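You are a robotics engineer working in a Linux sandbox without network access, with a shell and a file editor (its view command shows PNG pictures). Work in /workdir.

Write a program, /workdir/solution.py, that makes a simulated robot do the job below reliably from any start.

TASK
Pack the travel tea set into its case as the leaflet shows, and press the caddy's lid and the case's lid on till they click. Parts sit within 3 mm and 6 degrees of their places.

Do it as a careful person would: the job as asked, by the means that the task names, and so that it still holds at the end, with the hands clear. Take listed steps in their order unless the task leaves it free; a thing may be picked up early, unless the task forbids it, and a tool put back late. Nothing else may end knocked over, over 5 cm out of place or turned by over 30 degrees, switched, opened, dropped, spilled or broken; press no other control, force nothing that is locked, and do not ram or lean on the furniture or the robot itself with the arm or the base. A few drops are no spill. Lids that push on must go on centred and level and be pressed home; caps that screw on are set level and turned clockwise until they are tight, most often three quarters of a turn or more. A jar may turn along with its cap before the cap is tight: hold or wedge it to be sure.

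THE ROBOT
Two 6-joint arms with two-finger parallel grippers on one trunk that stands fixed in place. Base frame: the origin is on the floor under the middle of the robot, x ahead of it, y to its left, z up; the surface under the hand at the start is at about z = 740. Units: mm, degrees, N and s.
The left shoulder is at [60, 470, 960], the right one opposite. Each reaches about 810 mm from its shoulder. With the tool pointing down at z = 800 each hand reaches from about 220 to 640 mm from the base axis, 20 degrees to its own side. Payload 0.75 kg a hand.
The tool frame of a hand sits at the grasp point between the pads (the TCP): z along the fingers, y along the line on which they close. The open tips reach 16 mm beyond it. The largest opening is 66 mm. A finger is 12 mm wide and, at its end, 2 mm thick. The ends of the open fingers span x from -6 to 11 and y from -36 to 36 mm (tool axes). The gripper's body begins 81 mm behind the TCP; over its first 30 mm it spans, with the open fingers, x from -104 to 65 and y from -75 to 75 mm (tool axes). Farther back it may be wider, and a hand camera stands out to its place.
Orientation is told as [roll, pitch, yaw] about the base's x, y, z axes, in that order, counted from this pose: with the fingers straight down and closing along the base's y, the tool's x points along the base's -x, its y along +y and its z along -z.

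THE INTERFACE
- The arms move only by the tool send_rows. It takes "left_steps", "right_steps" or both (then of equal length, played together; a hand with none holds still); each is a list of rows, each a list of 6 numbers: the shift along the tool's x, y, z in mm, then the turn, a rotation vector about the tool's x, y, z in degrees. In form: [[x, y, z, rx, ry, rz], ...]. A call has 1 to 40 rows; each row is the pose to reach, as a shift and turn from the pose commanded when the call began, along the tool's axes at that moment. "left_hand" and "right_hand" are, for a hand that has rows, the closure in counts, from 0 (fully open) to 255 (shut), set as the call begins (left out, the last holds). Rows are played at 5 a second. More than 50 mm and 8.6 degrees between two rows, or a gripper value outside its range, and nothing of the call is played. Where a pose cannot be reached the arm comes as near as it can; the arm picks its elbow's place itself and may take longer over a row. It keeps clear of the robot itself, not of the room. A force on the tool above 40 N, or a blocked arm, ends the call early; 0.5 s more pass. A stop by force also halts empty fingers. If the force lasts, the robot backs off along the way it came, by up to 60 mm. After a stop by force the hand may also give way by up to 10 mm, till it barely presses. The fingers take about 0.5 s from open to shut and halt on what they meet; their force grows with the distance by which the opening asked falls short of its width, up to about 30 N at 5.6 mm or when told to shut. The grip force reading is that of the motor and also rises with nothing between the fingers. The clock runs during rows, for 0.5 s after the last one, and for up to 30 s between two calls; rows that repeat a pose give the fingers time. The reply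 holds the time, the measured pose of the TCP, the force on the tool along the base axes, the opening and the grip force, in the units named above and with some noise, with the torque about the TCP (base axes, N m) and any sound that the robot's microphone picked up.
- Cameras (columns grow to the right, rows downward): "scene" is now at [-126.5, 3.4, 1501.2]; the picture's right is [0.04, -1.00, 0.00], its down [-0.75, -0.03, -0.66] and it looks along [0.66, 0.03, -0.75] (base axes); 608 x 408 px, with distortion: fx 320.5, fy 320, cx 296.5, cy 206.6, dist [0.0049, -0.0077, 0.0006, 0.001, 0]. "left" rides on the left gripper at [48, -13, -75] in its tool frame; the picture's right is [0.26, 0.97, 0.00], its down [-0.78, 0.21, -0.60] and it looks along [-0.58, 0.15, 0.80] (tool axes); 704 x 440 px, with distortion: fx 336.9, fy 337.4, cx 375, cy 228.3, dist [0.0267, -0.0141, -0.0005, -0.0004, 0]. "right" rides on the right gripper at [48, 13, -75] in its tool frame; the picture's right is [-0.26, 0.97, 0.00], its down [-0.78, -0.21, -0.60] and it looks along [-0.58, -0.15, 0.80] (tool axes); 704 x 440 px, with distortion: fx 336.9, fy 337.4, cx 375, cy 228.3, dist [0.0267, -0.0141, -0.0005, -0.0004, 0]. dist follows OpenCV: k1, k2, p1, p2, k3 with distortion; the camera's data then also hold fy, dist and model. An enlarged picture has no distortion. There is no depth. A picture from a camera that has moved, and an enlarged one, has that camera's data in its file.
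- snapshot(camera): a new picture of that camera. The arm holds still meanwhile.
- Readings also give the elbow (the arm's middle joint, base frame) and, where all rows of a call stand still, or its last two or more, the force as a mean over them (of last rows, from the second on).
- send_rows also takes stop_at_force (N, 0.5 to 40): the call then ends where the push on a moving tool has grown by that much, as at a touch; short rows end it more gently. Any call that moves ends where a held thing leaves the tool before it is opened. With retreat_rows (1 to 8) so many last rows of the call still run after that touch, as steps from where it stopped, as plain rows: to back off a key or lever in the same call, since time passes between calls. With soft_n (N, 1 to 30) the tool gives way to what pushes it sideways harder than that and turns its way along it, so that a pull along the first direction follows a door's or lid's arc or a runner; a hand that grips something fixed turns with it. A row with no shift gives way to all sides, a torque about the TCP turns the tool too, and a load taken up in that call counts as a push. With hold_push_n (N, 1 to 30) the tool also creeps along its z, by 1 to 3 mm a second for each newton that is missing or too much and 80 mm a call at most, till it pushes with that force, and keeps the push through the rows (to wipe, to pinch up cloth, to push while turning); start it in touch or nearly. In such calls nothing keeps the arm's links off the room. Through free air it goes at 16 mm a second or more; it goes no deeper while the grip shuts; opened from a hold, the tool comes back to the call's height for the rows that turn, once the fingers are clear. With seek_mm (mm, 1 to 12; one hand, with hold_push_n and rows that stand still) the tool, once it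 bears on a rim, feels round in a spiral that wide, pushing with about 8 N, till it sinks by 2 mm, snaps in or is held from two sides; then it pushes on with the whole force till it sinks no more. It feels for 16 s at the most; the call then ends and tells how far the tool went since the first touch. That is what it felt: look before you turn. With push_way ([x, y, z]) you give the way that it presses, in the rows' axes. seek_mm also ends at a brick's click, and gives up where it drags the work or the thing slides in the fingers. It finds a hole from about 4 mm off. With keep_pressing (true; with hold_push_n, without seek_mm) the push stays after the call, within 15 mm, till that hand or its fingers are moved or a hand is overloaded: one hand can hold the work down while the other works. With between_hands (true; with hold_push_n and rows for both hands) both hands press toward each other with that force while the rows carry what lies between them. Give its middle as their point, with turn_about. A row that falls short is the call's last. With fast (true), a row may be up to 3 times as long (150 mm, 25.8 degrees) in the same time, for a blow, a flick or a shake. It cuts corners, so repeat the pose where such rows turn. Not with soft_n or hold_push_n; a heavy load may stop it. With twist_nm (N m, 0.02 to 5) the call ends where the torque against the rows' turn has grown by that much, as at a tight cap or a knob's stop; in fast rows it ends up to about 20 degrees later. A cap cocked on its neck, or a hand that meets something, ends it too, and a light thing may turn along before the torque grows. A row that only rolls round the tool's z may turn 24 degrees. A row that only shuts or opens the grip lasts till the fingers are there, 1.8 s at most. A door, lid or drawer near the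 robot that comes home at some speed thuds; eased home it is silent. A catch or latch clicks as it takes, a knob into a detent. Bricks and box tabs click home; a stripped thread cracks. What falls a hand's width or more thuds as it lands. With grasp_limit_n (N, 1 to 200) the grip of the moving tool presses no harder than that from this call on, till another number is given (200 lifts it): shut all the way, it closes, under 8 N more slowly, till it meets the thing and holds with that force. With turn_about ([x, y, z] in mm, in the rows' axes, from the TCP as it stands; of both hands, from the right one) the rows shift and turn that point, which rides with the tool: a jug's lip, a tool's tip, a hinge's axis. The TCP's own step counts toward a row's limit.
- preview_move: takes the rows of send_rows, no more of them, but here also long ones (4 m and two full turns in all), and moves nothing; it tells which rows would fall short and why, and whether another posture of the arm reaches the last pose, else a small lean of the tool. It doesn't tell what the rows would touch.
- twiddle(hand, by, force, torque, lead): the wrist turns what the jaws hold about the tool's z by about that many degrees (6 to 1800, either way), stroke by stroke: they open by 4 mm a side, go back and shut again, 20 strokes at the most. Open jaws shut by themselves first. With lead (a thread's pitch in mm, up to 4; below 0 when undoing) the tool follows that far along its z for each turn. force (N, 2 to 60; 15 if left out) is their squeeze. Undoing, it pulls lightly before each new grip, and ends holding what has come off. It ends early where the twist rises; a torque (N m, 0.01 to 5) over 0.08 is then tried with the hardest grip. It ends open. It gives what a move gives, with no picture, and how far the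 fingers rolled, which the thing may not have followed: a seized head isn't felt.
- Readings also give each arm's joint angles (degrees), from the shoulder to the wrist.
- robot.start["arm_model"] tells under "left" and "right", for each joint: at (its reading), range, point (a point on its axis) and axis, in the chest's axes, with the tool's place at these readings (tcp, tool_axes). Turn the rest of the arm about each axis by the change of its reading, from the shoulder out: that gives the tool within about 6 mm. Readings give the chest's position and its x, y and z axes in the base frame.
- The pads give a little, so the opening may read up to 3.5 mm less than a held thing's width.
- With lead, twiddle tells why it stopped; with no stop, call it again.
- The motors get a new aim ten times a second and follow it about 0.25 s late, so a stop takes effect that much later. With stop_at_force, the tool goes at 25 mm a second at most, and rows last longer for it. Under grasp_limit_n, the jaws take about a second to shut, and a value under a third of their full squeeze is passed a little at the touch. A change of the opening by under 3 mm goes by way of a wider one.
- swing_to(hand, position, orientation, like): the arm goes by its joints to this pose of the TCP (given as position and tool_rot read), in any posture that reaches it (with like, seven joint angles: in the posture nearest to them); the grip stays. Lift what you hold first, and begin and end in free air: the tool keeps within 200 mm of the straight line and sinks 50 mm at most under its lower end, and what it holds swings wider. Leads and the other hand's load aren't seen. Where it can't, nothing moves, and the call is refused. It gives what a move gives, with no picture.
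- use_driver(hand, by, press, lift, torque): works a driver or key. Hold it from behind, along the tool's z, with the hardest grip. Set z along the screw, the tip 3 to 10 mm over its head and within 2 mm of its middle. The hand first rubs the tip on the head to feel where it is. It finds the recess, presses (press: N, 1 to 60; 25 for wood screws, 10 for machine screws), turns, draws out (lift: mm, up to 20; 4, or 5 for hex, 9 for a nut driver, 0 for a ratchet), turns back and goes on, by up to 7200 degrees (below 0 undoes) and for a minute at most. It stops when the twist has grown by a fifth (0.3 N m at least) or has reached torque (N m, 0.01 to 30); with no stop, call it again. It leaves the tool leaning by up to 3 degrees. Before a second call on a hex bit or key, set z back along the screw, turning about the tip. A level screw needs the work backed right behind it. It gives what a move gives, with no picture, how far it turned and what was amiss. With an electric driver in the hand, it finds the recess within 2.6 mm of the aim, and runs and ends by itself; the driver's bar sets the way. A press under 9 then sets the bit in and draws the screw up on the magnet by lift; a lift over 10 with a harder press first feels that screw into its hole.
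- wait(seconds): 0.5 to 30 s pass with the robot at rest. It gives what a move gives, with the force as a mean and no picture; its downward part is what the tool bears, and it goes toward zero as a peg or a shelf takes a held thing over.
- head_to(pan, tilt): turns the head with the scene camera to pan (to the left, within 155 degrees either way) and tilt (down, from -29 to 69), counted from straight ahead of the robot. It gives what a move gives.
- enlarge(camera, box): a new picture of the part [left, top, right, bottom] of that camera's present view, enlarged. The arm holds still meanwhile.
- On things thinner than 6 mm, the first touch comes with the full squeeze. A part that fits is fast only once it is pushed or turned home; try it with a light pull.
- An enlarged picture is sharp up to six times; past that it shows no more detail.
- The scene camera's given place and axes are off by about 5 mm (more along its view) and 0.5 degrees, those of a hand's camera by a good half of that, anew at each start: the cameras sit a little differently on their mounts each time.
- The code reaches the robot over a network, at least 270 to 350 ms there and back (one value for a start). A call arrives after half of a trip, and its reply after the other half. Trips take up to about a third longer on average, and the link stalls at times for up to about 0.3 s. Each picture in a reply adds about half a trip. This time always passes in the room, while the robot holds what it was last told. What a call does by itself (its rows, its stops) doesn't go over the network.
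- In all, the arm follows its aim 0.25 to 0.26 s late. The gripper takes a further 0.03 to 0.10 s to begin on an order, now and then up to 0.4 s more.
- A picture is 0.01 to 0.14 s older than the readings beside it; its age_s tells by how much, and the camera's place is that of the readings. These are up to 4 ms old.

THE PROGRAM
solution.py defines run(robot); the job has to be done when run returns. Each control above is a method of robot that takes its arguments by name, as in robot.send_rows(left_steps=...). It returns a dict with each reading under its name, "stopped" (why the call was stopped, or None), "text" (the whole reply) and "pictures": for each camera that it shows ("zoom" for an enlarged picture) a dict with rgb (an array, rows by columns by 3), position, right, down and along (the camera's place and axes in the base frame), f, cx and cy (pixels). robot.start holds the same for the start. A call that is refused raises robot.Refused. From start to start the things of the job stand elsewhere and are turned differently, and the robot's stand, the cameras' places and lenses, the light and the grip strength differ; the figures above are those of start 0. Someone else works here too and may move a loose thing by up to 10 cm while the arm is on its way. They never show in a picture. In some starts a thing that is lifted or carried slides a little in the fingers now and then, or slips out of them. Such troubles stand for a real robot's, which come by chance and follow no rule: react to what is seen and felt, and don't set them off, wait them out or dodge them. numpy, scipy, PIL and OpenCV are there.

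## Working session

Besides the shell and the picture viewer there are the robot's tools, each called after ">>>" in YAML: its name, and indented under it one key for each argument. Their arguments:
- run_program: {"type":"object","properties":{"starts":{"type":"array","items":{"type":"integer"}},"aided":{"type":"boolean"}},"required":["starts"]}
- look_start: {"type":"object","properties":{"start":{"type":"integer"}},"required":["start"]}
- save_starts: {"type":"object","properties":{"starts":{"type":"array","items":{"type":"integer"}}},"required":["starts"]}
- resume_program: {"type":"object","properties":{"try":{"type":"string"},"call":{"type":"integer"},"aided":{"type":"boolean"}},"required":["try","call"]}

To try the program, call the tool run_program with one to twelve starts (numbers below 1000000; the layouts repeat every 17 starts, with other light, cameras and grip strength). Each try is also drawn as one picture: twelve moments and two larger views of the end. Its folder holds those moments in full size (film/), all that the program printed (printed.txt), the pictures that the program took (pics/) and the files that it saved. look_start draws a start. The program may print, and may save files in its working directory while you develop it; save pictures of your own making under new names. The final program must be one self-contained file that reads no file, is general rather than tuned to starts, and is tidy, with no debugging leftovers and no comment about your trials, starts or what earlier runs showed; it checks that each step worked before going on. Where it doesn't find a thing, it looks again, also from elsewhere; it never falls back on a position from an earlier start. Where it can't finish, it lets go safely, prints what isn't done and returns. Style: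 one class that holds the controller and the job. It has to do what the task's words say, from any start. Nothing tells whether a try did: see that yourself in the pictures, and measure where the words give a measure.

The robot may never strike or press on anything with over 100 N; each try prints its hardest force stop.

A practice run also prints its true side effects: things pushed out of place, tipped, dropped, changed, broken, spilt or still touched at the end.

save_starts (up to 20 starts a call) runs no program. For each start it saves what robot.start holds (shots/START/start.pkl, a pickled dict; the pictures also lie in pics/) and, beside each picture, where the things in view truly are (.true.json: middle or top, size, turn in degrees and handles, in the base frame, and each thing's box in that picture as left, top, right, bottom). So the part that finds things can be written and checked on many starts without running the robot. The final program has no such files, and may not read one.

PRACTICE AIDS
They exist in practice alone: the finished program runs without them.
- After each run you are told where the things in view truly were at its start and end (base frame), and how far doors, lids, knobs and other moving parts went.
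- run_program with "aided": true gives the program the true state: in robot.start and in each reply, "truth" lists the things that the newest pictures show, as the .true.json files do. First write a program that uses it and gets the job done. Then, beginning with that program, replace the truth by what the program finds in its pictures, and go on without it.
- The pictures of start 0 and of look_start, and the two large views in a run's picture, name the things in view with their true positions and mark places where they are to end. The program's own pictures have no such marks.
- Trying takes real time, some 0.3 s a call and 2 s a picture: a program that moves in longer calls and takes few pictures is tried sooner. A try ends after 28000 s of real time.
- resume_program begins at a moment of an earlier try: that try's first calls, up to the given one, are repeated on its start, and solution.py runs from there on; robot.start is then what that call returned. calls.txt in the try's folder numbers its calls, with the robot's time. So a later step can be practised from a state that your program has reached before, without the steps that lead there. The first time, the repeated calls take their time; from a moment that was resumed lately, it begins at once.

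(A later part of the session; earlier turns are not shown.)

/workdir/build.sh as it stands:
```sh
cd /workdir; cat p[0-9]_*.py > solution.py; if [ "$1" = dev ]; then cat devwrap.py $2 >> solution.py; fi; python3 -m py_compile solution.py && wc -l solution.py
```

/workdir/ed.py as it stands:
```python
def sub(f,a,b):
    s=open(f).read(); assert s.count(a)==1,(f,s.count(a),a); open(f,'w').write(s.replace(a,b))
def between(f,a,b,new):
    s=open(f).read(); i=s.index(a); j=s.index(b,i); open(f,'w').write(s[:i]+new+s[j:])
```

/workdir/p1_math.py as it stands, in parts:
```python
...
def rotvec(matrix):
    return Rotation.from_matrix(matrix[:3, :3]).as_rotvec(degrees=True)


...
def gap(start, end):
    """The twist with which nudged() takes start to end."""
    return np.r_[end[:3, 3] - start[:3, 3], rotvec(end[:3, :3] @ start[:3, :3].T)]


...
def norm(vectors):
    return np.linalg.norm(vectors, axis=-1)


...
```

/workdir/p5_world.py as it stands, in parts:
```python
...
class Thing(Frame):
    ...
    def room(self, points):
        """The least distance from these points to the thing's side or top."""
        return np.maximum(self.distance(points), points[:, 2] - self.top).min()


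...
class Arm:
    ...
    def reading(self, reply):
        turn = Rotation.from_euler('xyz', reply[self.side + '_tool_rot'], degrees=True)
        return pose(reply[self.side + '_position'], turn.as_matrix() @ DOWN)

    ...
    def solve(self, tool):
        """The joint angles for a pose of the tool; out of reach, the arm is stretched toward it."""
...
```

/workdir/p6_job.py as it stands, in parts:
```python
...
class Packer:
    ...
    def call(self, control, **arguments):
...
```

```bash
cd /workdir && sed -n '152p;183p' p5_world.py; sed -n '442p;539p;672p' p6_job.py; awk 'length>125' p[0-9]_*.py | wc -l;  awk 'length>120' p[0-9]_*.py | wc -l; cat p2_shapes.py p3_models.py; sed -n 60,250p p4_vision.py
```

```text
        self.joints = joints + np.linalg.solve(weighted @ turning + np.eye(6) / 0.04 ** 2, weighted @ gap(tool, self.reading(reply)))
        rise = np.arctan2(wrist[2], norm(wrist[:2])) + np.arctan2(self.FOREARM * np.sin(bend), upper + self.FOREARM * np.cos(bend))
        rooms = np.array([thing.room(points) for thing in self.things if thing not in but and norm(thing.place - tool[:3, 3]) < 330])
            thing = min((thing for thing in waiting if thing.kind == kind), key=lambda thing: norm(thing.place - where[:3, 3]), default=None)
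            reply = self.call('send_rows', **{arm.side + '_steps': [np.r_[step[:3, 3], rotvec(step)].tolist() for step in steps]}, **grip)
18
37

# ---------------------------------------------------------------- shapes
# An edge is a set of rows: point (3), tangent (3), outward way (3), rounding radius, and the
# step in brightness going outward (1 brighter, -1 darker, 0 not known).

def edge_rows(points, tangents, outward, rounding, step):
    rows = np.zeros((len(points), 11))
    rows[:, :3], rows[:, 3:6], rows[:, 6:9] = points, tangents, outward
    rows[:, 9], rows[:, 10] = rounding, step
    return rows


def ring(radius, z, step=0, rounding=0.0, centre=(0, 0), count=72):
    angle = (np.arange(count) + 0.5) * 2 * np.pi / count
    out = np.c_[np.cos(angle), np.sin(angle), np.zeros(count)]
    return edge_rows(out * radius + [*centre, z], np.cross(Z, out), out, rounding, step)


def circle(radius, z, count=12):
    return ring(radius, z, count=count)[:, :3]


def line(start, end, outward, step=0, rounding=0.0, pitch=4.0):
    start, end = np.array(start, float), np.array(end, float)
    count = max(2, round(norm(end - start) / pitch))
    share = (np.arange(count)[:, None] + 0.5) / count
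    return edge_rows(start + share * (end - start), unit(end - start), outward, rounding, step)


def rectangle(half_x, half_y, z, step=0, rounding=0.0, centre=(0, 0), corner=0.0, pitch=4.0):
    middle = np.array([*centre, z], float)
    sides = [(X, half_x, Y, half_y), (-X, half_x, Y, half_y), (Y, half_y, X, half_x), (-Y, half_y, X, half_x)]
    return np.vstack([line(middle + out * far - way * (half - corner), middle + out * far + way * (half - corner),
                           out, step, rounding, pitch) for out, far, way, half in sides])


def trough_end(x, radius):
    """The U at the end of the scoop's trough."""
    angle = np.linspace(0, np.pi, 14)
    out = np.c_[np.zeros(14), np.cos(angle), -np.sin(angle)]
    return edge_rows(out * radius + [x, 0, 11], np.cross(X, out), out, 0, 0)


def in_block(points, half_x, half_y, top, corner=0.0):
    beyond = np.maximum(np.abs(points[..., :2]) - [half_x - corner, half_y - corner], 0)
    return (norm(beyond) <= corner) & (points[..., 2] > 0) & (points[..., 2] < top)


class Shape:
    """What a thing looks like (its edges) and the room that it takes (solid)."""

    def __init__(self, edges, radius, height, solid, box=(0, 0), period=0, hollow=False):
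        self.fixed_edges = np.vstack(edges)
        self.radius, self.height, self.solid = radius, height, solid
        self.box = np.array(box, float)   # half its length and width, unless it is round
        self.period = period              # the turn after which it looks the same, unless it is round
        self.hollow = hollow              # whether it leaves all its own edges in sight
        self.outline = rectangle(*box, 0, pitch=10)[:, :3] if period else circle(radius, 0, 16)

    def twin(self, frame):
        """The turn nearest to this frame's among those that do not show on the thing."""
        yaw = yaw_of(frame)
        return upright(0, 0, 0, yaw - wrapped(yaw, self.period) if self.period else yaw)

    def distance(self, points):
        """How far points lie outside its footprint."""
        if not self.box.any():
            return norm(points[..., :2]) - self.radius
        beyond = np.abs(points[..., :2]) - self.box
        return norm(np.maximum(beyond, 0)) + np.minimum(beyond.max(axis=-1), 0)

    def edges(self, eye):
        return self.fixed_edges

    def marks(self, picture, frame):
        """How far, in mm, marks on the thing are seen from where they should be, and how a twist moves them."""
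        return np.zeros(0), np.zeros((0, 6))

    def hides(self, points, eye, start=1.6):
        """Which of these points lie behind the thing, seen from the eye (all in its own frame)."""
        way = unit(eye - points)
        to_middle = Z * self.height / 2 - points
        ball = np.hypot(self.radius, self.height / 2)
        nearest = np.sum(to_middle * way, axis=1)
        hidden = np.zeros(len(points), bool)
        near = (norm(to_middle - nearest[:, None] * way) < ball) & (nearest > -ball)
        along = np.maximum(nearest[near] - ball, start)[:, None] + np.arange(0, 2 * ball, max(0.9, ball / 70))
        along = np.minimum(along, norm(eye - points[near])[:, None])
        hidden[near] = self.solid(points[near, None] + along[..., None] * way[near, None]).any(axis=1)
        return hidden


class Round(Shape):
    """A turned part, given by its half section; flanks are the walls whose outline shows."""
    FINE = 4

    def __init__(self, section, rings, flanks=(), clear=False):
        self.section, self.flanks = np.array(section, float), flanks
        radius, height = self.section.max(axis=0)
        self.filled = np.zeros((int(height * self.FINE) + 4, int(radius * self.FINE) + 4), np.uint8)
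        if not clear:
            cv2.fillPoly(self.filled, [np.int32(self.section * self.FINE + [0, 1])], 1)
            self.filled = cv2.erode(self.filled, np.ones((3, 3), np.uint8))
        super().__init__(rings, radius, height, self.within)

    def within(self, points):
        row = np.clip(points[..., 2] * self.FINE + 1, 0, len(self.filled) - 1).astype(int)
        column = np.minimum(np.hypot(points[..., 0], points[..., 1]) * self.FINE, self.filled.shape[1] - 1)
        return self.filled[row, column.astype(int)] > 0

    def edges(self, eye):
        rows = [self.fixed_edges]
        for (r0, z0), (r1, z1) in self.flanks:
            cosine = (r0 + (eye[2] - z0) * (r1 - r0) / (z1 - z0)) / (np.hypot(eye[0], eye[1]) + 1e-9)
            for side in (-1, 1) if abs(cosine) < 0.9 else ():
                angle = np.arctan2(eye[1], eye[0]) + side * np.arccos(cosine)
                out = np.array([np.cos(angle), np.sin(angle), 0])
                rows.append(line(out * r0 + Z * z0, out * r1 + Z * z1, out, pitch=3.0))
        return np.vstack(rows)


class Shell(Shape):
    """One half of the case. Seen from low down, its sides tell more than its top."""
    CORNER = 9.5

    def __init__(self, top_edges, side_edges, wall, height, solid, period):
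        super().__init__(top_edges, 130, height, solid, (110, 70), period)
        self.side_edges, self.wall = side_edges, wall

    def edges(self, eye):
        if eye[2] > 0.6 * norm(eye[:2]):
            return self.fixed_edges
        rows = list(self.side_edges)
        for way in product((-1, 1), repeat=2):
            if np.sum(eye[:2] * way > self.box) == 1:
                spot = (self.box - self.CORNER) * way
                rows.append(line((*spot, 4), (*spot, self.wall - 4), (*way, 0), 0, self.CORNER, pitch=self.wall / 25))
        return np.vstack(rows)


class Fruit(Shape):
    """A plump thing: its outline runs lower on the side that faces the eye, and its calyx shows how it leans."""
    DISC = np.array([spot for spot in product(range(-16, 17), repeat=2) if np.hypot(*spot) < 16.5])

    def __init__(self, radius, height, outline, slant, calyx):
        super().__init__([outline], radius, height, lambda p: norm(p - Z * height / 2) < height / 2, hollow=True)
        self.slant, self.calyx = slant, calyx

    def marks(self, picture, frame):
        middle, calyx = apply(frame, [Z * self.height / 2, Z * self.calyx])
        across = unit(np.cross(middle, Y))
        axes = np.array([across, np.cross(unit(middle), across)])
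        points = middle + self.DISC @ axes
        red, green, _ = np.log(sample(picture.smooth, picture.pixels(points)) + 5).T
        leaves = points[(red - green < 0.4 * np.percentile(red - green, 70)) & (red < np.percentile(red, 70) - 0.3)]
        leaves = leaves[picture.unscreened(leaves - self.radius * unit(leaves))]
        if not 0.06 < len(leaves) / len(points) < 0.5:
            return super().marks(picture, frame)
        return axes @ (unit(leaves.mean(axis=0)) * norm(calyx) - calyx), axes @ lever(calyx - frame[:3, 3])[:3]

    def edges(self, eye):
        rows = self.fixed_edges.copy()
        facing = np.sum(unit(eye - rows[:, :3]) * rows[:, 6:9], axis=1)
        rows[:, 2] -= self.slant * np.clip(4 * facing, -1, 1)
        return rows

FOAM_TOP = 38.0
WELLS = {'pot': (-61, 20.5, 37, 8), 'cups 1': (12, 33, 25, 14.5), 'cups 2': (72, 33, 25, 14.5),
         'persimmon': (16, -32, 20, 24), 'caddy': (72, -30, 23, 8)}   # x, y, radius, floor
SLOT = (-56, -42, 44, 12, 31)                                         # x, y, half length, half width, floor

SHAPES = {
    'case': Shell(
        [ring(r, FOAM_TOP, 1, centre=(x, y), count=round(1.5 * r)) for x, y, r, _ in WELLS.values()]
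        + [rectangle(*SLOT[2:4], FOAM_TOP, 1, centre=SLOT[:2], corner=2),
           rectangle(105, 65, FOAM_TOP, -1, corner=7, pitch=5)],
        [rectangle(106.5, 66.5, 30, -1, corner=8, pitch=5), rectangle(109.7, 69.7, 0.3, corner=10, pitch=8)],
        30, FOAM_TOP, lambda p: in_block(p, 104, 64, FOAM_TOP - 1) | in_block(p, 109, 69, 29, 9), period=360),
    'pitcher': Round(
        [(0, 0), (34, 0), (36, 2), (36, 55), (33.5, 55), (33.5, 4), (0, 4)],
        [ring(35, 54, 0, 1.2), ring(35, 54, 0, -1.2)], clear=True),
    'teapot': Round(
        [(0, 0), (30, 0), (32.5, 3), (32.5, 36), (37, 36), (37, 46), (33.5, 46), (33.5, 39), (29.5, 39), (29.5, 4), (0, 4)],
        [ring(36.4, 45.3, -1, 0.5), ring(33.4, 45.8, 1), ring(29.4, 38.8, 1)], [((32.5, 4), (32.5, 34))]),
    'strainer': Round(
        [(0, 0), (28.5, 0), (28.5, 28), (32.5, 28), (32.5, 30), (25.5, 30), (25.5, 3), (0, 3)],
        [ring(32.5, 30, -1), ring(25.5, 30, 1)], [((28.5, 2), (28.5, 26))]),
    'teapot lid': Round(
        [(0, 0), (24, 0), (24, 6), (32.5, 6), (32.5, 8), (6, 15), (5, 18), (7.5, 20), (7.5, 26), (6, 28), (0, 28)],
        [ring(32, 7.5, -1, 0.5), ring(7, 27.2, 0, count=24)]),
    'cup': Round(
        [(0, 0), (15, 0), (15, 3), (17, 3), (26, 30), (24.3, 30), (15.3, 5), (0, 5)],
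        [ring(25.3, 29.4, -1, 0.5)], [((17, 3), (26, 30))]),
    'caddy': Round(
        [(0, 0), (22, 0), (22, 50), (19.3, 50), (19.3, 57.7), (0, 57.7)],
        [ring(18.35, 57.7, 1), ring(22, 50.2), ring(21.9, 0.4)], [((21.9, 2), (21.9, 48))]),
    'caddy lid': Round(
        [(0, 0), (22.4, 0), (22.4, 14.5), (21, 16), (0, 16)],
        [ring(20.9, 16.2), ring(22.3, 14.4), ring(22.3, 0.3)], [((22.3, 1), (22.3, 14))]),
    'persimmon': Fruit(18.9, 30, ring(7.2, 14.7, 0, 11.7), slant=3.2, calyx=28.1),
    'scoop': Shape(
        [line((-42, y, 17), (42, y, 17), Y * way, -1, pitch=3) for y, way in ((11, 1), (8.5, -1), (-8.5, 1), (-11, -1))]
        + [line((x, y - 1, 17), (x, y + 1, 17), X * np.sign(x), -1, pitch=0.5) for x in (-43, 43) for y in (-9.75, 9.75)]
        + [trough_end(x, radius) for x in (-43, 43) for radius in (8.5, 11)],
        45, 17, lambda p: in_block(p, 42.7, 11, 16.7) & (np.abs(np.hypot(p[..., 1], np.minimum(p[..., 2] - 11, 0)) - 9.75) < 1),
        box=(43, 11), period=180),
    'case lid': Shell(
        [rectangle(109.7, 69.7, 68.6, corner=9, pitch=7), rectangle(110, 70, 0.3, corner=9, pitch=8),
         rectangle(43, 6.8, 90.2, 0, 2, corner=1, pitch=3)]
        + [rectangle(30.2, 10.2, 68.6, -1, centre=(0, y), corner=1, pitch=2.5) for y in (-42.1, 42.1)],
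        [rectangle(109.7, 69.7, 0.3, corner=10, pitch=5), rectangle(109.7, 69.7, 68.6, corner=10, pitch=12)],
        68, 92, lambda p: in_block(p, 109, 69, 67.8, 9) | in_block(p, 44, 8, 91), period=180),
}

# Spots on each thing that show from above, their shade against the table's, and how much it varies.
Colour = namedtuple('Colour', 'spots shade leeway')
COLOURS = {
    'case': Colour([(x, y, FOAM_TOP) for x, y in [(-100, -20), (-100, 58), (-60, -23), (-20, -15), (-20, 55), (-6, -58),
                                                  (42, 0), (42, 58), (44, -56), (98, -58), (100, 0)]],
                   (0.34, -0.35, 0.2), (0.07, 0.07, 0.25)),
    'case lid': Colour(list(product((-90, -65, 65, 90), (-45, 0, 45), [68])), (0.14, 0.16, -0.13), (0.06, 0.05, 0.25)),
    'pitcher': Colour(circle(35, 54), (0.27, -0.29, 0), (0.12, 0.12, 0.4)),
    'teapot': Colour(circle(35, 46), (0.02, 0.01, 0.33), (0.05, 0.05, 0.2)),
    'strainer': Colour(circle(29, 30), (0.19, 0.09, 0.57), (0.06, 0.06, 0.22)),
    'teapot lid': Colour(circle(22, 10), (0.01, 0, 0.4), (0.05, 0.05, 0.2)),
    'cup': Colour(circle(16, 29), (0.18, 0.07, 0.2), (0.05, 0.05, 0.3)),
    'caddy': Colour(circle(10, 57), (0.66, -0.93, -1.35), (0.25, 0.3, 0.5)),
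    'caddy lid': Colour(circle(12, 16), (0.27, -0.2, 0.25), (0.13, 0.3, 0.55)),
    'persimmon': Colour(circle(14, 20), (0.63, -0.33, -0.15), (0.17, 0.14, 0.3)),
    'scoop': Colour(list(product((-35, -15, 15, 35), (-6, 0, 6), [17])), (0.31, -0.22, -0.37), (0.09, 0.09, 0.35)),
}


def fingers(opening):
    """The two fingers, about the point between their tips; their inner faces draw apart toward the hand."""
    def solid(points):
        back, x, y = -points[..., 2], points[..., 0], np.abs(points[..., 1]) - opening / 2
        bulge = np.clip(back - 42, 0, 12) * 0.85
        return ((back > -1) & (back < 85) & (y > 0.1 * back - 1) & (y < np.minimum(2.5 + 0.46 * back, 28))
                & (x > -6.2 - 0.37 * back) & (x < np.minimum(6 + 0.19 * back + bulge, 27)))

    def spot(x, y, back):
        return [x, side * (y + opening / 2), -back]
    edges = []
    for side in (-1, 1):
        edges += [line(spot(5.2, 1.75, 1), spot(11.5, 16.9, 34), X + side * Y, 1, pitch=1.5),
                  line(spot(-5.5, 0.1, 1), spot(-17.7, 3.5, 34), -X - side * Y, 1, pitch=1.5),
                  line(spot(-4.5, 0, 0), spot(4.4, 0, 0), Z - side * Y, 1, pitch=0.5)]
    return Shape(edges, 64, -84, solid, hollow=True)


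def hand_points(opening):
    """Points on the outside of the fingers and under the gripper's body."""
    finger = [(x, side * (opening / 2 + y), -back)
              for back in (0, 8, 16, 28, 42, 60, 80) for side in (-1, 1)
              for x in (-6 - 0.37 * back, 0, 6 + 0.3 * back) for y in (0.1 * back, min(2 + 0.46 * back, 28))]
    body = [(x, y, -z) for x in np.linspace(-108, 62, 8) for y in np.linspace(-75, 75, 7) for z in (95, 127)]
    return np.array(finger + body + [(52, y, -82) for y in (-25, 0, 25)], float)
        return keep

    @staticmethod
    def outward(edges, frame):
        way = unit(np.cross(edges[:, 3:6] @ frame[:3, :3].T, apply(frame, edges[:, :3])))
        return way * np.sign(np.sum(way * (edges[:, 6:9] @ frame[:3, :3].T), axis=1))[:, None]

    def trace(self, edges, frame):
        """Pixels and outward normals of edge points, and how a twist moves them along these."""
        out = self.outward(edges, frame)
        points = apply(frame, edges[:, :3]) + out * edges[:, 9:10]
        pixels = self.pixels(points)
        slopes = np.stack([self.pixels(points + 0.1 * axis) - pixels for axis in np.eye(3)], axis=-1) / 0.1
        tangent = unit(np.einsum('nij,nj->ni', slopes, edges[:, 3:6] @ frame[:3, :3].T))
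        normals = np.c_[-tangent[:, 1], tangent[:, 0]]
        normals *= np.sign(np.einsum('ni,nij,nj->n', normals, slopes, out))[:, None]
        pull = np.einsum('ni,nij->nj', normals, slopes)
        return pixels, normals, np.c_[pull, np.cross(points - frame[:3, 3], pull) * RAD]

    def responses(self, edges, pixels, normals, reach):
        """Contrast across each edge, at offsets of up to reach pixels: from 0 (none) toward 1."""
        count = int(np.ceil(reach / self.STRIDE))
        offsets = np.arange(-count - 2, count + 3) * self.STRIDE
        spots = pixels[:, None] + offsets[:, None] * normals[:, None]
        tangents = np.c_[-normals[:, 1], normals[:, 0]][:, None]
        colour = sum(sample(self.smooth, spots + side * tangents) for side in (-1.5, 0, 1.5)) / 3
        change = colour[:, 4:] - colour[:, :-4]
        light = change.mean(axis=2)
        tint = norm(change - light[..., None])
        signed = np.where(edges[:, 10:] == 0, np.abs(light), np.maximum(light * edges[:, 10:], -0.3 * light * edges[:, 10:]))
        contrast = np.hypot(signed, tint) / (colour.mean(axis=(1, 2))[:, None] + 40)
        return offsets[2:-2], contrast / (contrast + 0.06) * self.holds(spots[:, 2:-2], 1)

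    def ridges(self, edges, pixels, normals, reach):
        """The responses where they peak, and the exact offsets of these peaks."""
        offsets, response = self.responses(edges, pixels, normals, reach + self.STRIDE)
        before, here, after = response[:, :-2], response[:, 1:-1], response[:, 2:]
        peak = (here >= before) & (here > after)
        exact = offsets[1:-1] + self.STRIDE * np.clip(0.5 * (before - after) / (before - 2 * here + after - 1e-9), -1, 1)
        return exact, here * peak

    def guess(self, shape, frame, doubt, tries=1500, best=3):
        """Poses within the doubt (a covariance) whose edges fall on those of the picture."""
        edges = self.visible_edges(shape, frame)
        if len(edges) < 12:
            return []
        pixels, normals, slopes = self.trace(edges, frame)
        random = np.random.default_rng(0)
        root = np.linalg.cholesky(doubt)
        width = np.sqrt(np.mean((slopes @ root) ** 2) * 6)
        exact, strength = self.ridges(edges, pixels, normals, min(3.5 * width, 45) + 3)
        half, rows = exact.shape[1] // 2, np.arange(len(edges))
        draws = random.normal(size=(tries, 6)) * 1.2
        for blur in np.geomspace(max(width / 3, 1.5), 1.0, 4):
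            span = np.arange(-int(4 * blur), int(4 * blur) + 1)
            near = np.max([np.roll(strength, k, axis=1) * np.exp(-0.5 * (k * self.STRIDE / blur) ** 2) for k in span], axis=0)
            columns = np.clip(np.rint(draws @ (slopes @ root).T / self.STRIDE).astype(int) + half, 0, 2 * half)
            merit = near[rows, columns].mean(axis=1) - 0.004 * np.sum(draws ** 2, axis=1)
            leaders = draws[np.argsort(-merit)[:tries // 15]]
            local = np.linalg.inv(np.eye(6) + (slopes @ root).T @ (slopes @ root) / len(edges) / (0.4 * blur) ** 2)
            draws = np.vstack([leaders, np.repeat(leaders, 14, axis=0)
                               + random.normal(size=(14 * len(leaders), 6)) @ np.linalg.cholesky(local).T * 0.6])
        kept = []
        for twist in leaders @ root.T:
            if len(kept) < best and all(np.std(slopes @ (twist - other)) > 1.5 for other in kept):
                kept.append(twist)
        return [nudged(frame, twist) for twist in kept]

    def refine(self, shape, frame, expected, doubt, blurs=(3, 2.2, 1.5, 1.2, 1, 1)):
        """Pulls the edges onto those of the picture, held toward the expected pose by its doubt."""
        prior = np.linalg.inv(doubt)
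        for step, blur in enumerate(blurs):
            if step % 3 == 0:
                edges = self.visible_edges(shape, frame)
                if len(edges) < 12:
                    return None
            pixels, normals, slopes = self.trace(edges, frame)
            exact, strength = self.ridges(edges, pixels, normals, 2.5 * blur)
            merit = strength ** 2 * np.exp(-0.5 * (exact / (1.3 * blur)) ** 2)
            pick = np.arange(len(edges)), merit.argmax(axis=1)
            miss, found = exact[pick], strength[pick]
            mark_miss, mark_slopes = [part / (0.4 + norm(frame[:3, 3]) / 500) for part in shape.marks(self, frame)]
            pull = mark_slopes.T @ mark_miss + prior @ gap(frame, expected)
            twist = np.zeros(6)
            for _ in range(3):
                weight = 1.5 * found ** 2 / (1 + ((miss - slopes @ twist) / (0.6 * blur)) ** 2) ** 2
                information = slopes.T @ (slopes * weight[:, None]) + mark_slopes.T @ mark_slopes
                twist = np.linalg.solve(information + prior, slopes.T @ (miss * weight) + pull)
            frame = nudged(frame, twist)
        score = np.mean(found * np.exp(-0.5 * ((miss - slopes @ twist) / 0.9) ** 2))
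        return Fit(frame, information, score * np.exp(-0.5 * (norm(mark_miss - mark_slopes @ twist) / 4) ** 2), len(edges))

    def fit(self, shape, expected, doubt, start=None):
        """The best match of a shape near the expected pose (in the camera's frame), or None."""
        starts = self.guess(shape, expected, doubt) if start is None else self.guess(shape, *start)
        fits = [self.refine(shape, frame, expected, doubt) for frame in starts]

        def merit(fit):
            off = gap(expected, fit.frame)
            return fit.score - 0.003 * off @ np.linalg.solve(doubt, off)
        return max(filter(None, fits), key=merit, default=None)


def stitched(tiles):
    """One picture from enlarged parts of a view."""
    parts = [Picture(tile) for tile in tiles]
    focal = parts[0].focal[0]
    low = np.min([-part.centre / part.focal for part in parts], axis=0) * focal
    high = np.max([(part.size - part.centre) / part.focal for part in parts], axis=0) * focal
    width, height = (high - low).astype(int)
    rgb = np.zeros((height, width, 3), np.uint8)
    for part in parts:
        scale = focal / part.focal
        cv2.warpAffine(part.rgb, np.c_[np.diag(scale), -low - scale * part.centre], (width, height), rgb,
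                       cv2.INTER_LINEAR, cv2.BORDER_TRANSPARENT)
    return Picture(dict(tiles[0], rgb=rgb, cx=-low[0], cy=-low[1]))


Sighting = namedtuple('Sighting', 'merit kind pose seen')   # its pose in the base's frame and in the camera's


class Overview:
    """A picture of the table, searched in the base frame."""

    def __init__(self, picture, camera_pose):
        self.picture, self.camera_pose, self.back = picture, camera_pose, inverse(camera_pose)
        grid = level_grid(TABLE, 8)[7:-10, 20:-8].reshape(-1, 3)
        self.table = np.median(self.shades(grid[self.holds(grid)]), axis=0)

    def holds(self, points):
        seen = apply(self.back, points)
        return self.picture.holds(self.picture.pixels(seen)) & (seen[..., 2] > 10)

    def shades(self, points):
        """Colours as logarithms: red against green, blue against green, and green."""
        colour = np.log(sample(self.picture.smooth, self.picture.pixels(apply(self.back, points))) + 5)
        return colour @ np.array([[1, 0, 0], [-1, -1, 1], [0, 1, 0]])

    def oddness(self, kind, where, contents=()):
        """How far the colour at this pose is from that of the kind, in leeways."""
        spots, shade, leeway = COLOURS[kind]
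        self.picture.screens = [(part.shape, self.back @ where @ part.local) for part in contents]
        spots = apply(where, spots)[self.picture.unscreened(apply(self.back @ where, spots))]
        return norm((np.median(self.shades(spots), axis=0) - self.table - shade) / leeway) if len(spots) else np.inf

    def bare(self, grid):
        """At which of these points the table shows."""
        return self.holds(grid) & (norm((self.shades(grid) - self.table) / (0.09, 0.09, 0.8)) < 1)

    def candidates(self, kind, level):
        """Poses, best first, at which the picture has edges like the upper ones of the kind."""
        shape = SHAPES[kind]
        edges = shape.fixed_edges[np.abs(shape.fixed_edges[:, 2] - shape.fixed_edges[0, 2]) < 2]
        pitch = 2 if shape.radius < 60 else 4
        grid = level_grid(level + edges[0, 2], pitch)
        along_x, along_y = np.gradient(cv2.GaussianBlur(self.shades(grid), (0, 0), 0.6), axis=(0, 1))
        power = np.sum((along_x + 1j * along_y) ** 2, axis=2) * self.holds(grid)
        field = power / (np.abs(power) + 0.002)
        half = int(shape.radius / pitch) + 2
        yaws = np.arange(0, shape.period, 150 * pitch / shape.radius) if shape.period else [0]
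        scores = []
        for yaw in yaws:
            points, outward = [part @ rot(Z * yaw)[:2].T for part in (edges[:, :3], edges[:, 6:9])]
            cells = np.rint((points + outward * edges[:, 9:10]) / pitch).astype(int) + half
            kernel = np.zeros((2 * half + 1, 2 * half + 1), complex)
            np.add.at(kernel, tuple(cells.T), (outward @ [1, 1j]) ** 2 / len(edges))
            scores.append(correlate(field, kernel, 'same', 'fft').real)
        best = np.max(scores, axis=0)
        peaks = np.argwhere((best == cv2.dilate(best, np.ones((7, 7)))) & (best > 0.1))
        return [upright(*grid[i, j, :2], level, yaws[np.argmax([score[i, j] for score in scores])])
                for i, j in sorted(peaks, key=lambda peak: -best[tuple(peak)])[:150]]

    def sightings(self, kind, count, level=TABLE, contents=()):
        """Where things of a kind seem to stand. A filled case shows too little to tell its ends apart."""
        places, found = self.candidates(kind, level), []
        if contents:
            places = [where @ upright(0, 0, 0, 180 * (where[:, 0] @ contents[0].parent.pose[:, 0] < 0)) for where in places]
        doubt = both(self.back) @ spread((4, 4, 6), (2, 2, 4)) @ both(self.back).T
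        for where in islice((where for where in places if self.oddness(kind, where, contents) < 3.5), count + 3):
            fit = self.picture.fit(SHAPES[kind], self.back @ where, doubt)
            if fit:
                where = self.camera_pose @ fit.frame
                merit = fit.score - 0.06 * self.oddness(kind, where, contents) ** 2
                eye, ray = self.camera_pose[:3, 3], where[:3, 3] - self.camera_pose[:3, 3]
                found.append(Sighting(merit, kind, upright(*eye + ray * (level - eye[2]) / ray[2], yaw_of(where)), fit.frame))
        return found
```

```bash
cd /workdir && python3 - <<'EOF'
from ed import *
sub('p5_world.py',"""        self.joints = joints + np.linalg.solve(weighted @ turning + np.eye(6) / 0.04 ** 2, weighted @ gap(tool, self.reading(reply)))
""","""        pull = weighted @ gap(tool, self.reading(reply))
        self.joints = joints + np.linalg.solve(weighted @ turning + np.eye(6) / 0.04 ** 2, pull)
""")
sub('p5_world.py',"""        rise = np.arctan2(wrist[2], norm(wrist[:2])) + np.arctan2(self.FOREARM * np.sin(bend), upper + self.FOREARM * np.cos(bend))
""","""        rise = np.arctan2(wrist[2], norm(wrist[:2])) + np.arctan2(np.sin(bend), upper / self.FOREARM + np.cos(bend))
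""")
sub('p6_job.py',"""        rooms = np.array([thing.room(points) for thing in self.things if thing not in but and norm(thing.place - tool[:3, 3]) < 330])
""","""        near = [thing for thing in self.things if thing not in but and norm(thing.place - tool[:3, 3]) < 330]
        rooms = np.array([thing.room(points) for thing in near])
""")
sub('p6_job.py',"""            thing = min((thing for thing in waiting if thing.kind == kind), key=lambda thing: norm(thing.place - where[:3, 3]), default=None)
""","""            alike = [thing for thing in waiting if thing.kind == kind]
            thing = min(alike, key=lambda thing: norm(thing.place - where[:3, 3]), default=None)
""")
sub('p6_job.py',"""            reply = self.call('send_rows', **{arm.side + '_steps': [np.r_[step[:3, 3], rotvec(step)].tolist() for step in steps]}, **grip)
""","""            rows = [np.r_[step[:3, 3], rotvec(step)].tolist() for step in steps]
            reply = self.call('send_rows', **{arm.side + '_steps': rows}, **grip)
""")
EOF
awk 'length>130{print FILENAME": "FNR": "length}' p[0-9]_*.py; bash build.sh dev; OMP_NUM_THREADS=1 timeout 200 python3 dry.py 4 2>&1 | tail -3
```

```text
1670 solution.py
    return pickle.load(open(glob.glob(f'/workdir/runs/01[56]_start{n}/log.pkl')[0],'rb'))
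                            ~~~~~~~~~~~~~~~~~~~~~~~~~~~~~~~~~~~~~~~~~~~~~~~~~~~^^^
IndexError: list index out of range
```

>>> run_program:
  starts: [55,54,52,46,68,69,70,73,74,75,76,77]
  aided: true

```text
start 55: the program ran to its end; ended at 1048 s after 610 calls; force stops 0; side effects: none; picture: runs/027_start55/film.png
truly, at the start (base frame, mm): fitted travel case middle [511.0, 57.0, 759.0], turned -93.0 degrees; glass pitcher middle [365.0, -103.0, 767.0], turned 14.0 degrees; travel teapot middle [492.0, -362.0, 763.0], turned 55.0 degrees; china strainer middle [341.0, -394.0, 755.0], turned -95.0 degrees; travel teapot lid middle [315.0, 4.0, 754.0], turned 75.0 degrees; travel cup middle [645.0, 35.0, 755.0], turned -42.0 degrees; travel cup middle [576.0, 419.0, 755.0], turned 155.0 degrees; travel cup middle [417.0, 280.0, 755.0], turned 116.0 degrees; travel cup middle [326.0, 334.0, 755.0], turned 161.0 degrees; travel cup middle [528.0, 322.0, 755.0], turned -28.0 degrees; travel cup middle [419.0, 429.0, 755.0], turned 13.0 degrees; pocket caddy middle [502.0, 238.0, 769.0], turned -165.0 degrees; clay persimmon middle [330.0, 413.0, 755.0], turned 98.0 degrees; bamboo leaf scoop middle [324.0, 116.0, 748.0], turned 123.0 degrees; pocket caddy lid middle [525.0, 519.0, 748.0], turned 65.0 degrees; travel case lid middle [574.0, -189.0, 786.0], turned 176.0 degrees
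truly, at the end (base frame, mm): fitted travel case middle [363.0, 9.0, 759.0], turned -91.0 degrees; travel case lid middle [363.0, 9.0, 816.0], turned -91.0 degrees
[400] setback: the caddy is not where it was.
[406] setback: something stands where the caddy was to go.
[412] setback: something stands where the caddy was to go.
[418] setback: something stands where the caddy was to go.
[424] setback: something stands where the caddy was to go.

start 54: the program ran to its end; ended at 832 s after 508 calls; force stops 0; side effects: none; picture: runs/027_start54/film.png
truly, at the start (base frame, mm): fitted travel case middle [531.0, -22.0, 759.0], turned -91.0 degrees; glass pitcher middle [494.0, -202.0, 767.0], turned 108.0 degrees; travel teapot middle [397.0, -309.0, 763.0], turned -10.0 degrees; china strainer middle [529.0, -476.0, 755.0], turned -154.0 degrees; travel teapot lid middle [369.0, -106.0, 754.0], turned 60.0 degrees; travel cup middle [490.0, 289.0, 755.0], turned -83.0 degrees; travel cup middle [587.0, 396.0, 755.0], turned -10.0 degrees; travel cup middle [495.0, 186.0, 755.0], turned -158.0 degrees; travel cup middle [362.0, 194.0, 755.0], turned -158.0 degrees; travel cup middle [498.0, 473.0, 755.0], turned -157.0 degrees; travel cup middle [493.0, 392.0, 755.0], turned 95.0 degrees; pocket caddy middle [615.0, 287.0, 769.0], turned 88.0 degrees; clay persimmon middle [598.0, 193.0, 755.0], turned -99.0 degrees; bamboo leaf scoop middle [386.0, 313.0, 748.0], turned -50.0 degrees; pocket caddy lid middle [393.0, 85.0, 748.0], turned 103.0 degrees; travel case lid middle [649.0, -278.0, 786.0], turned -95.0 degrees
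truly, at the end (base frame, mm): fitted travel case middle [366.0, 13.0, 759.0], turned -89.0 degrees; travel case lid middle [366.0, 13.0, 817.0], turned -89.0 degrees; red tea bar middle [405.0, 695.0, 752.0], turned -3.0 degrees; blue tea bar middle [482.0, 695.0, 752.0], turned 3.0 degrees
[366] setback: the caddy lid is not where it was.

start 52: the program ran to its end; ended at 914 s after 580 calls; force stops 0; side effects: none; picture: runs/027_start52/film.png
truly, at the start (base frame, mm): fitted travel case middle [564.0, 94.0, 759.0], turned 97.0 degrees; glass pitcher middle [362.0, -51.0, 767.0], turned -109.0 degrees; travel teapot middle [377.0, -201.0, 763.0], turned -103.0 degrees; china strainer middle [351.0, -326.0, 755.0], turned 16.0 degrees; travel teapot lid middle [396.0, 48.0, 754.0], turned 180.0 degrees; travel cup middle [482.0, 263.0, 755.0], turned -90.0 degrees; travel cup middle [570.0, 329.0, 755.0], turned -120.0 degrees; travel cup middle [619.0, 483.0, 755.0], turned 176.0 degrees; travel cup middle [437.0, 522.0, 755.0], turned -106.0 degrees; travel cup middle [474.0, 392.0, 755.0], turned 26.0 degrees; travel cup middle [531.0, 522.0, 755.0], turned -86.0 degrees; pocket caddy middle [398.0, 285.0, 769.0], turned -114.0 degrees; clay persimmon middle [328.0, 487.0, 755.0], turned -77.0 degrees; bamboo leaf scoop middle [377.0, 170.0, 748.0], turned -35.0 degrees; pocket caddy lid middle [325.0, 276.0, 748.0], turned 90.0 degrees; travel case lid middle [582.0, -196.0, 786.0], turned 45.0 degrees
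truly, at the end (base frame, mm): fitted travel case middle [364.0, 10.0, 759.0], turned 91.0 degrees; travel teapot middle [344.0, -51.0, 790.0], turned -82.0 degrees; china strainer middle [343.0, -51.0, 793.0], turned 52.0 degrees; travel case lid middle [364.0, 11.0, 817.0], turned 91.0 degrees

start 46: the program ran to its end; ended at 895 s after 546 calls; force stops 0; side effects: none; picture: runs/027_start46/film.png
truly, at the start (base frame, mm): fitted travel case middle [559.0, 38.0, 759.0], turned 90.0 degrees; glass pitcher middle [345.0, -234.0, 767.0], turned -56.0 degrees; travel teapot middle [404.0, -336.0, 763.0], turned 179.0 degrees; china strainer middle [445.0, -443.0, 755.0], turned -99.0 degrees; travel teapot lid middle [399.0, -99.0, 754.0], turned 43.0 degrees; travel cup middle [398.0, 231.0, 755.0], turned -62.0 degrees; travel cup middle [620.0, 428.0, 755.0], turned 86.0 degrees; travel cup middle [501.0, 292.0, 755.0], turned 111.0 degrees; travel cup middle [412.0, 143.0, 755.0], turned -168.0 degrees; travel cup middle [478.0, 426.0, 755.0], turned -63.0 degrees; travel cup middle [532.0, 202.0, 755.0], turned 92.0 degrees; pocket caddy middle [314.0, 290.0, 769.0], turned -67.0 degrees; clay persimmon middle [359.0, 400.0, 755.0], turned 158.0 degrees; bamboo leaf scoop middle [386.0, 65.0, 748.0], turned -8.0 degrees; pocket caddy lid middle [330.0, 131.0, 748.0], turned -22.0 degrees; travel case lid middle [631.0, -225.0, 786.0], turned -161.0 degrees
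truly, at the end (base frame, mm): fitted travel case middle [364.0, 15.0, 759.0], turned 90.0 degrees; glass pitcher middle [344.0, -46.0, 775.0], turned -40.0 degrees; travel teapot middle [344.0, -45.0, 790.0], turned -151.0 degrees; china strainer middle [344.0, -46.0, 793.0], turned -50.0 degrees; travel case lid middle [364.0, 15.0, 817.0], turned -90.0 degrees; red tea bar middle [405.0, 695.0, 752.0], turned -3.0 degrees; blue tea bar middle [482.0, 695.0, 752.0], turned 3.0 degrees

start 68: the program ran to its end; ended at 1078 s after 682 calls; force stops 0; side effects: none; picture: runs/027_start68/film.png
truly, at the start (base frame, mm): fitted travel case middle [525.0, -20.0, 759.0], turned -90.0 degrees; glass pitcher middle [369.0, -205.0, 767.0], turned -94.0 degrees; travel teapot middle [378.0, -345.0, 763.0], turned -100.0 degrees; china strainer middle [418.0, -506.0, 755.0], turned -179.0 degrees; travel teapot lid middle [352.0, -73.0, 754.0], turned -162.0 degrees; travel cup middle [652.0, 153.0, 755.0], turned 75.0 degrees; travel cup middle [426.0, 393.0, 755.0], turned -159.0 degrees; travel cup middle [525.0, 281.0, 755.0], turned -41.0 degrees; travel cup middle [372.0, 109.0, 755.0], turned -96.0 degrees; travel cup middle [316.0, 384.0, 755.0], turned -176.0 degrees; travel cup middle [522.0, 387.0, 755.0], turned 65.0 degrees; pocket caddy middle [323.0, 227.0, 769.0], turned -166.0 degrees; clay persimmon middle [375.0, 42.0, 755.0], turned 166.0 degrees; bamboo leaf scoop middle [296.0, -252.0, 748.0], turned -100.0 degrees; pocket caddy lid middle [441.0, 250.0, 748.0], turned -180.0 degrees; travel case lid middle [582.0, -300.0, 786.0], turned 158.0 degrees
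truly, at the end (base frame, mm): fitted travel case middle [366.0, 10.0, 759.0], turned -90.0 degrees; travel teapot middle [386.0, 70.0, 790.0], turned -53.0 degrees; china strainer middle [386.0, 70.0, 793.0], turned -89.0 degrees; travel teapot lid middle [386.0, 70.0, 816.0], turned -163.0 degrees; bamboo leaf scoop middle [324.0, 65.0, 779.0], turned -90.0 degrees; travel case lid middle [366.0, 10.0, 817.0], turned -90.0 degrees; red tea bar middle [405.0, 695.0, 752.0], turned -3.0 degrees; blue tea bar middle [482.0, 695.0, 752.0], turned 3.0 degrees
[144] setback: the teapot slipped out of the fingers.

start 69: the program ran to its end; ended at 1117 s after 406 calls; force stops 0; side effects: travel jug is still touched; picture: runs/027_start69/film.png
truly, at the start (base frame, mm): fitted travel case middle [564.0, 94.0, 759.0], turned 97.0 degrees; glass pitcher middle [362.0, -51.0, 767.0], turned -109.0 degrees; travel teapot middle [377.0, -201.0, 763.0], turned -103.0 degrees; china strainer middle [350.0, -326.0, 755.0], turned 16.0 degrees; travel teapot lid middle [396.0, 48.0, 754.0], turned 180.0 degrees; travel cup middle [482.0, 263.0, 755.0], turned -90.0 degrees; travel cup middle [570.0, 329.0, 755.0], turned -120.0 degrees; travel cup middle [619.0, 483.0, 755.0], turned 176.0 degrees; travel cup middle [437.0, 522.0, 755.0], turned -106.0 degrees; travel cup middle [475.0, 392.0, 755.0], turned 26.0 degrees; travel cup middle [532.0, 522.0, 755.0], turned -86.0 degrees; pocket caddy middle [398.0, 285.0, 769.0], turned -114.0 degrees; clay persimmon middle [328.0, 487.0, 755.0], turned -78.0 degrees; bamboo leaf scoop middle [377.0, 170.0, 748.0], turned -35.0 degrees; pocket caddy lid middle [325.0, 276.0, 748.0], turned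 90.0 degrees; travel case lid middle [582.0, -197.0, 786.0], turned 45.0 degrees
truly, at the end (base frame, mm): fitted travel case middle [366.0, 12.0, 759.0], turned 91.0 degrees; travel teapot middle [377.0, -201.0, 763.0], turned -103.0 degrees; china strainer middle [350.0, -326.0, 755.0], turned 16.0 degrees; travel teapot lid middle [562.0, 417.0, 754.0], turned -126.0 degrees; travel cup middle [482.0, 263.0, 755.0], turned -90.0 degrees; travel cup middle [570.0, 329.0, 755.0], turned -120.0 degrees; travel cup middle [619.0, 483.0, 755.0], turned 176.0 degrees; travel cup middle [437.0, 522.0, 755.0], turned -106.0 degrees; travel cup middle [475.0, 392.0, 755.0], turned 26.0 degrees; travel cup middle [532.0, 522.0, 755.0], turned -86.0 degrees; pocket caddy middle [335.0, 357.0, 769.0], turned -118.0 degrees; clay persimmon middle [328.0, 487.0, 755.0], turned -78.0 degrees; bamboo leaf scoop middle [612.0, 587.0, 748.0], turned 12.0 degrees; pocket caddy lid middle [325.0, 276.0, 748.0], turned 90.0 degrees; travel case lid middle [582.0, -197.0, 786.0], turned 45.0 degrees
[31] setback: the pitcher slipped out of the fingers.
[124] setback: the pitcher is not to be seen.
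[159] setback: the pitcher is not to be seen.
[194] setback: the pitcher is not to be seen.
[229] setback: the pitcher is not to be seen.
[264] setback: the pitcher is not to be seen.
[299] setback: the pitcher is not to be seen.
[334] setback: the pitcher is not to be seen.
[369] setback: the pitcher is not to be seen.
[404] setback: the pitcher is not to be seen.
[404] giving up: the pitcher is not to be seen. Not done: pitcher, teapot, s

start 70: the program ran to its end; ended at 969 s after 604 calls; force stops 0; side effects: none; picture: runs/027_start70/film.png
truly, at the start (base frame, mm): fitted travel case middle [517.0, 24.0, 759.0], turned -85.0 degrees; glass pitcher middle [390.0, -161.0, 767.0], turned -84.0 degrees; travel teapot middle [404.0, -280.0, 763.0], turned -93.0 degrees; china strainer middle [398.0, -447.0, 755.0], turned 151.0 degrees; travel teapot lid middle [333.0, 2.0, 754.0], turned -83.0 degrees; travel cup middle [384.0, 502.0, 755.0], turned -138.0 degrees; travel cup middle [389.0, 391.0, 755.0], turned -86.0 degrees; travel cup middle [308.0, 402.0, 755.0], turned 15.0 degrees; travel cup middle [647.0, -55.0, 755.0], turned -1.0 degrees; travel cup middle [544.0, 272.0, 755.0], turned 62.0 degrees; travel cup middle [633.0, 291.0, 755.0], turned -125.0 degrees; pocket caddy middle [323.0, 199.0, 769.0], turned -166.0 degrees; clay persimmon middle [485.0, 475.0, 755.0], turned -173.0 degrees; bamboo leaf scoop middle [320.0, -96.0, 748.0], turned -89.0 degrees; pocket caddy lid middle [403.0, 266.0, 748.0], turned 23.0 degrees; travel case lid middle [589.0, -232.0, 786.0], turned 31.0 degrees
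truly, at the end (base frame, mm): fitted travel case middle [373.0, 4.0, 759.0], turned -90.0 degrees; travel teapot middle [393.0, 65.0, 790.0], turned -4.0 degrees; china strainer middle [393.0, 66.0, 793.0], turned -119.0 degrees; travel case lid middle [373.0, 4.0, 816.0], turned 90.0 degrees; red tea bar middle [405.0, 745.0, 752.0], turned -3.0 degrees

start 73: the program ran to its end; ended at 1312 s after 789 calls; force stops 0; side effects: none; picture: runs/027_start73/film.png
truly, at the start (base frame, mm): fitted travel case middle [500.0, -47.0, 759.0], turned -77.0 degrees; glass pitcher middle [319.0, -221.0, 767.0], turned -51.0 degrees; travel teapot middle [318.0, -390.0, 763.0], turned -109.0 degrees; china strainer middle [401.0, -506.0, 755.0], turned 66.0 degrees; travel teapot lid middle [340.0, -89.0, 754.0], turned -47.0 degrees; travel cup middle [516.0, 128.0, 755.0], turned -105.0 degrees; travel cup middle [530.0, 209.0, 755.0], turned -3.0 degrees; travel cup middle [541.0, 344.0, 755.0], turned -10.0 degrees; travel cup middle [421.0, 168.0, 755.0], turned -55.0 degrees; travel cup middle [354.0, 30.0, 755.0], turned 72.0 degrees; travel cup middle [568.0, 439.0, 755.0], turned -9.0 degrees; pocket caddy middle [275.0, 15.0, 769.0], turned -60.0 degrees; clay persimmon middle [337.0, 401.0, 755.0], turned -152.0 degrees; bamboo leaf scoop middle [301.0, 153.0, 748.0], turned 37.0 degrees; pocket caddy lid middle [360.0, 272.0, 748.0], turned -91.0 degrees; travel case lid middle [569.0, -310.0, 786.0], turned -155.0 degrees
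truly, at the end (base frame, mm): fitted travel case middle [363.0, 12.0, 759.0], turned -90.0 degrees; travel teapot middle [383.0, 73.0, 790.0], turned -38.0 degrees; china strainer middle [383.0, 72.0, 793.0], turned 157.0 degrees; travel teapot lid middle [384.0, 73.0, 816.0], turned -45.0 degrees; travel case lid middle [363.0, 12.0, 816.0], turned -90.0 degrees; red tea bar middle [355.0, 695.0, 752.0], turned -3.0 degrees; blue tea bar middle [432.0, 695.0, 752.0], turned 3.0 degrees; green tea bar middle [510.0, 695.0, 752.0], turned 0.0 degrees
[255] setback: the pitcher does not go in.
[318] setback: the teapot is not where it was.

start 74: the program ran to its end; ended at 871 s after 550 calls; force stops 0; side effects: none; picture: runs/027_start74/film.png
truly, at the start (base frame, mm): fitted travel case middle [525.0, 30.0, 759.0], turned -90.0 degrees; glass pitcher middle [377.0, -174.0, 767.0], turned -104.0 degrees; travel teapot middle [349.0, -301.0, 763.0], turned 18.0 degrees; china strainer middle [409.0, -466.0, 755.0], turned 14.0 degrees; travel teapot lid middle [380.0, -8.0, 754.0], turned 59.0 degrees; travel cup middle [492.0, 195.0, 755.0], turned 103.0 degrees; travel cup middle [587.0, 302.0, 755.0], turned -178.0 degrees; travel cup middle [559.0, 427.0, 755.0], turned -1.0 degrees; travel cup middle [315.0, 222.0, 755.0], turned -12.0 degrees; travel cup middle [388.0, 475.0, 755.0], turned -120.0 degrees; travel cup middle [493.0, 279.0, 755.0], turned 74.0 degrees; pocket caddy middle [408.0, 120.0, 769.0], turned 133.0 degrees; clay persimmon middle [408.0, 319.0, 755.0], turned -82.0 degrees; bamboo leaf scoop middle [335.0, 126.0, 748.0], turned -70.0 degrees; pocket caddy lid middle [336.0, 345.0, 748.0], turned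 54.0 degrees; travel case lid middle [597.0, -243.0, 786.0], turned 44.0 degrees
truly, at the end (base frame, mm): fitted travel case middle [364.0, 9.0, 759.0], turned -90.0 degrees; travel teapot middle [384.0, 70.0, 790.0], turned 94.0 degrees; china strainer middle [384.0, 70.0, 793.0], turned 104.0 degrees; travel case lid middle [364.0, 9.0, 816.0], turned 90.0 degrees; red tea bar middle [405.0, 745.0, 752.0], turned -3.0 degrees

start 75: the program ran to its end; ended at 1011 s after 613 calls; force stops 0; side effects: none; picture: runs/027_start75/film.png
truly, at the start (base frame, mm): fitted travel case middle [554.0, 16.0, 759.0], turned -100.0 degrees; glass pitcher middle [465.0, -224.0, 767.0], turned 165.0 degrees; travel teapot middle [369.0, -337.0, 763.0], turned -172.0 degrees; china strainer middle [391.0, -447.0, 755.0], turned -132.0 degrees; travel teapot lid middle [396.0, -109.0, 754.0], turned 154.0 degrees; travel cup middle [321.0, 99.0, 755.0], turned 18.0 degrees; travel cup middle [550.0, 209.0, 755.0], turned 178.0 degrees; travel cup middle [556.0, 303.0, 755.0], turned -170.0 degrees; travel cup middle [544.0, 465.0, 755.0], turned 25.0 degrees; travel cup middle [405.0, 168.0, 755.0], turned 177.0 degrees; travel cup middle [441.0, 322.0, 755.0], turned 169.0 degrees; pocket caddy middle [300.0, -109.0, 769.0], turned 2.0 degrees; clay persimmon middle [371.0, 445.0, 755.0], turned 113.0 degrees; bamboo leaf scoop middle [344.0, 9.0, 748.0], turned -46.0 degrees; pocket caddy lid middle [628.0, 422.0, 748.0], turned -17.0 degrees; travel case lid middle [616.0, -318.0, 786.0], turned -102.0 degrees
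truly, at the end (base frame, mm): fitted travel case middle [371.0, 15.0, 759.0], turned -91.0 degrees; glass pitcher middle [392.0, 75.0, 775.0], turned -122.0 degrees; travel teapot middle [391.0, 75.0, 790.0], turned -91.0 degrees; china strainer middle [391.0, 75.0, 793.0], turned -41.0 degrees; travel case lid middle [371.0, 15.0, 817.0], turned -91.0 degrees; red tea bar middle [405.0, 695.0, 752.0], turned -3.0 degrees; blue tea bar middle [482.0, 695.0, 752.0], turned 3.0 degrees

start 76: the program ran to its end; ended at 939 s after 567 calls; force stops 0; side effects: none; picture: runs/027_start76/film.png
truly, at the start (base frame, mm): fitted travel case middle [459.0, 83.0, 759.0], turned 87.0 degrees; glass pitcher middle [372.0, -157.0, 767.0], turned 40.0 degrees; travel teapot middle [430.0, -357.0, 763.0], turned -104.0 degrees; china strainer middle [303.0, -277.0, 755.0], turned 105.0 degrees; travel teapot lid middle [275.0, 62.0, 754.0], turned 168.0 degrees; travel cup middle [591.0, 487.0, 755.0], turned -14.0 degrees; travel cup middle [375.0, 560.0, 755.0], turned 22.0 degrees; travel cup middle [508.0, 248.0, 755.0], turned 9.0 degrees; travel cup middle [281.0, -30.0, 755.0], turned 85.0 degrees; travel cup middle [472.0, 338.0, 755.0], turned 26.0 degrees; travel cup middle [300.0, 365.0, 755.0], turned 97.0 degrees; pocket caddy middle [378.0, 409.0, 769.0], turned 94.0 degrees; clay persimmon middle [385.0, 303.0, 755.0], turned -46.0 degrees; bamboo leaf scoop middle [353.0, 237.0, 748.0], turned 168.0 degrees; pocket caddy lid middle [551.0, 574.0, 748.0], turned -68.0 degrees; travel case lid middle [585.0, -195.0, 786.0], turned -12.0 degrees
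truly, at the end (base frame, mm): fitted travel case middle [367.0, 33.0, 759.0], turned 90.0 degrees; travel case lid middle [367.0, 33.0, 816.0], turned 90.0 degrees
[388] setback: the caddy slipped out of the fingers.

start 77: the program ran to its end; ended at 1008 s after 610 calls; force stops 0; side effects: none; picture: runs/027_start77/film.png
truly, at the start (base frame, mm): fitted travel case middle [500.0, -68.0, 759.0], turned -92.0 degrees; glass pitcher middle [365.0, -192.0, 767.0], turned -11.0 degrees; travel teapot middle [358.0, -308.0, 763.0], turned -110.0 degrees; china strainer middle [393.0, -465.0, 755.0], turned 145.0 degrees; travel teapot lid middle [367.0, -48.0, 754.0], turned 158.0 degrees; travel cup middle [439.0, 137.0, 755.0], turned 166.0 degrees; travel cup middle [587.0, 182.0, 755.0], turned 123.0 degrees; travel cup middle [588.0, 345.0, 755.0], turned 68.0 degrees; travel cup middle [672.0, -87.0, 755.0], turned -2.0 degrees; travel cup middle [558.0, 472.0, 755.0], turned 143.0 degrees; travel cup middle [468.0, 357.0, 755.0], turned -178.0 degrees; pocket caddy middle [392.0, 253.0, 769.0], turned 56.0 degrees; clay persimmon middle [314.0, 259.0, 755.0], turned -137.0 degrees; bamboo leaf scoop middle [489.0, 231.0, 748.0], turned 9.0 degrees; pocket caddy lid middle [354.0, 130.0, 748.0], turned -2.0 degrees; travel case lid middle [605.0, -370.0, 786.0], turned 20.0 degrees
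truly, at the end (base frame, mm): fitted travel case middle [361.0, 13.0, 759.0], turned -90.0 degrees; travel teapot middle [382.0, 73.0, 790.0], turned -89.0 degrees; china strainer middle [381.0, 73.0, 793.0], turned 174.0 degrees; travel teapot lid middle [381.0, 72.0, 816.0], turned -158.0 degrees; travel case lid middle [361.0, 13.0, 817.0], turned 90.0 degrees; red tea bar middle [405.0, 695.0, 752.0], turned -3.0 degrees; blue tea bar middle [482.0, 695.0, 752.0], turned 3.0 degrees
[49] setback: the pitcher is not where it was.
[160] setback: the teapot slipped out of the fingers.
```

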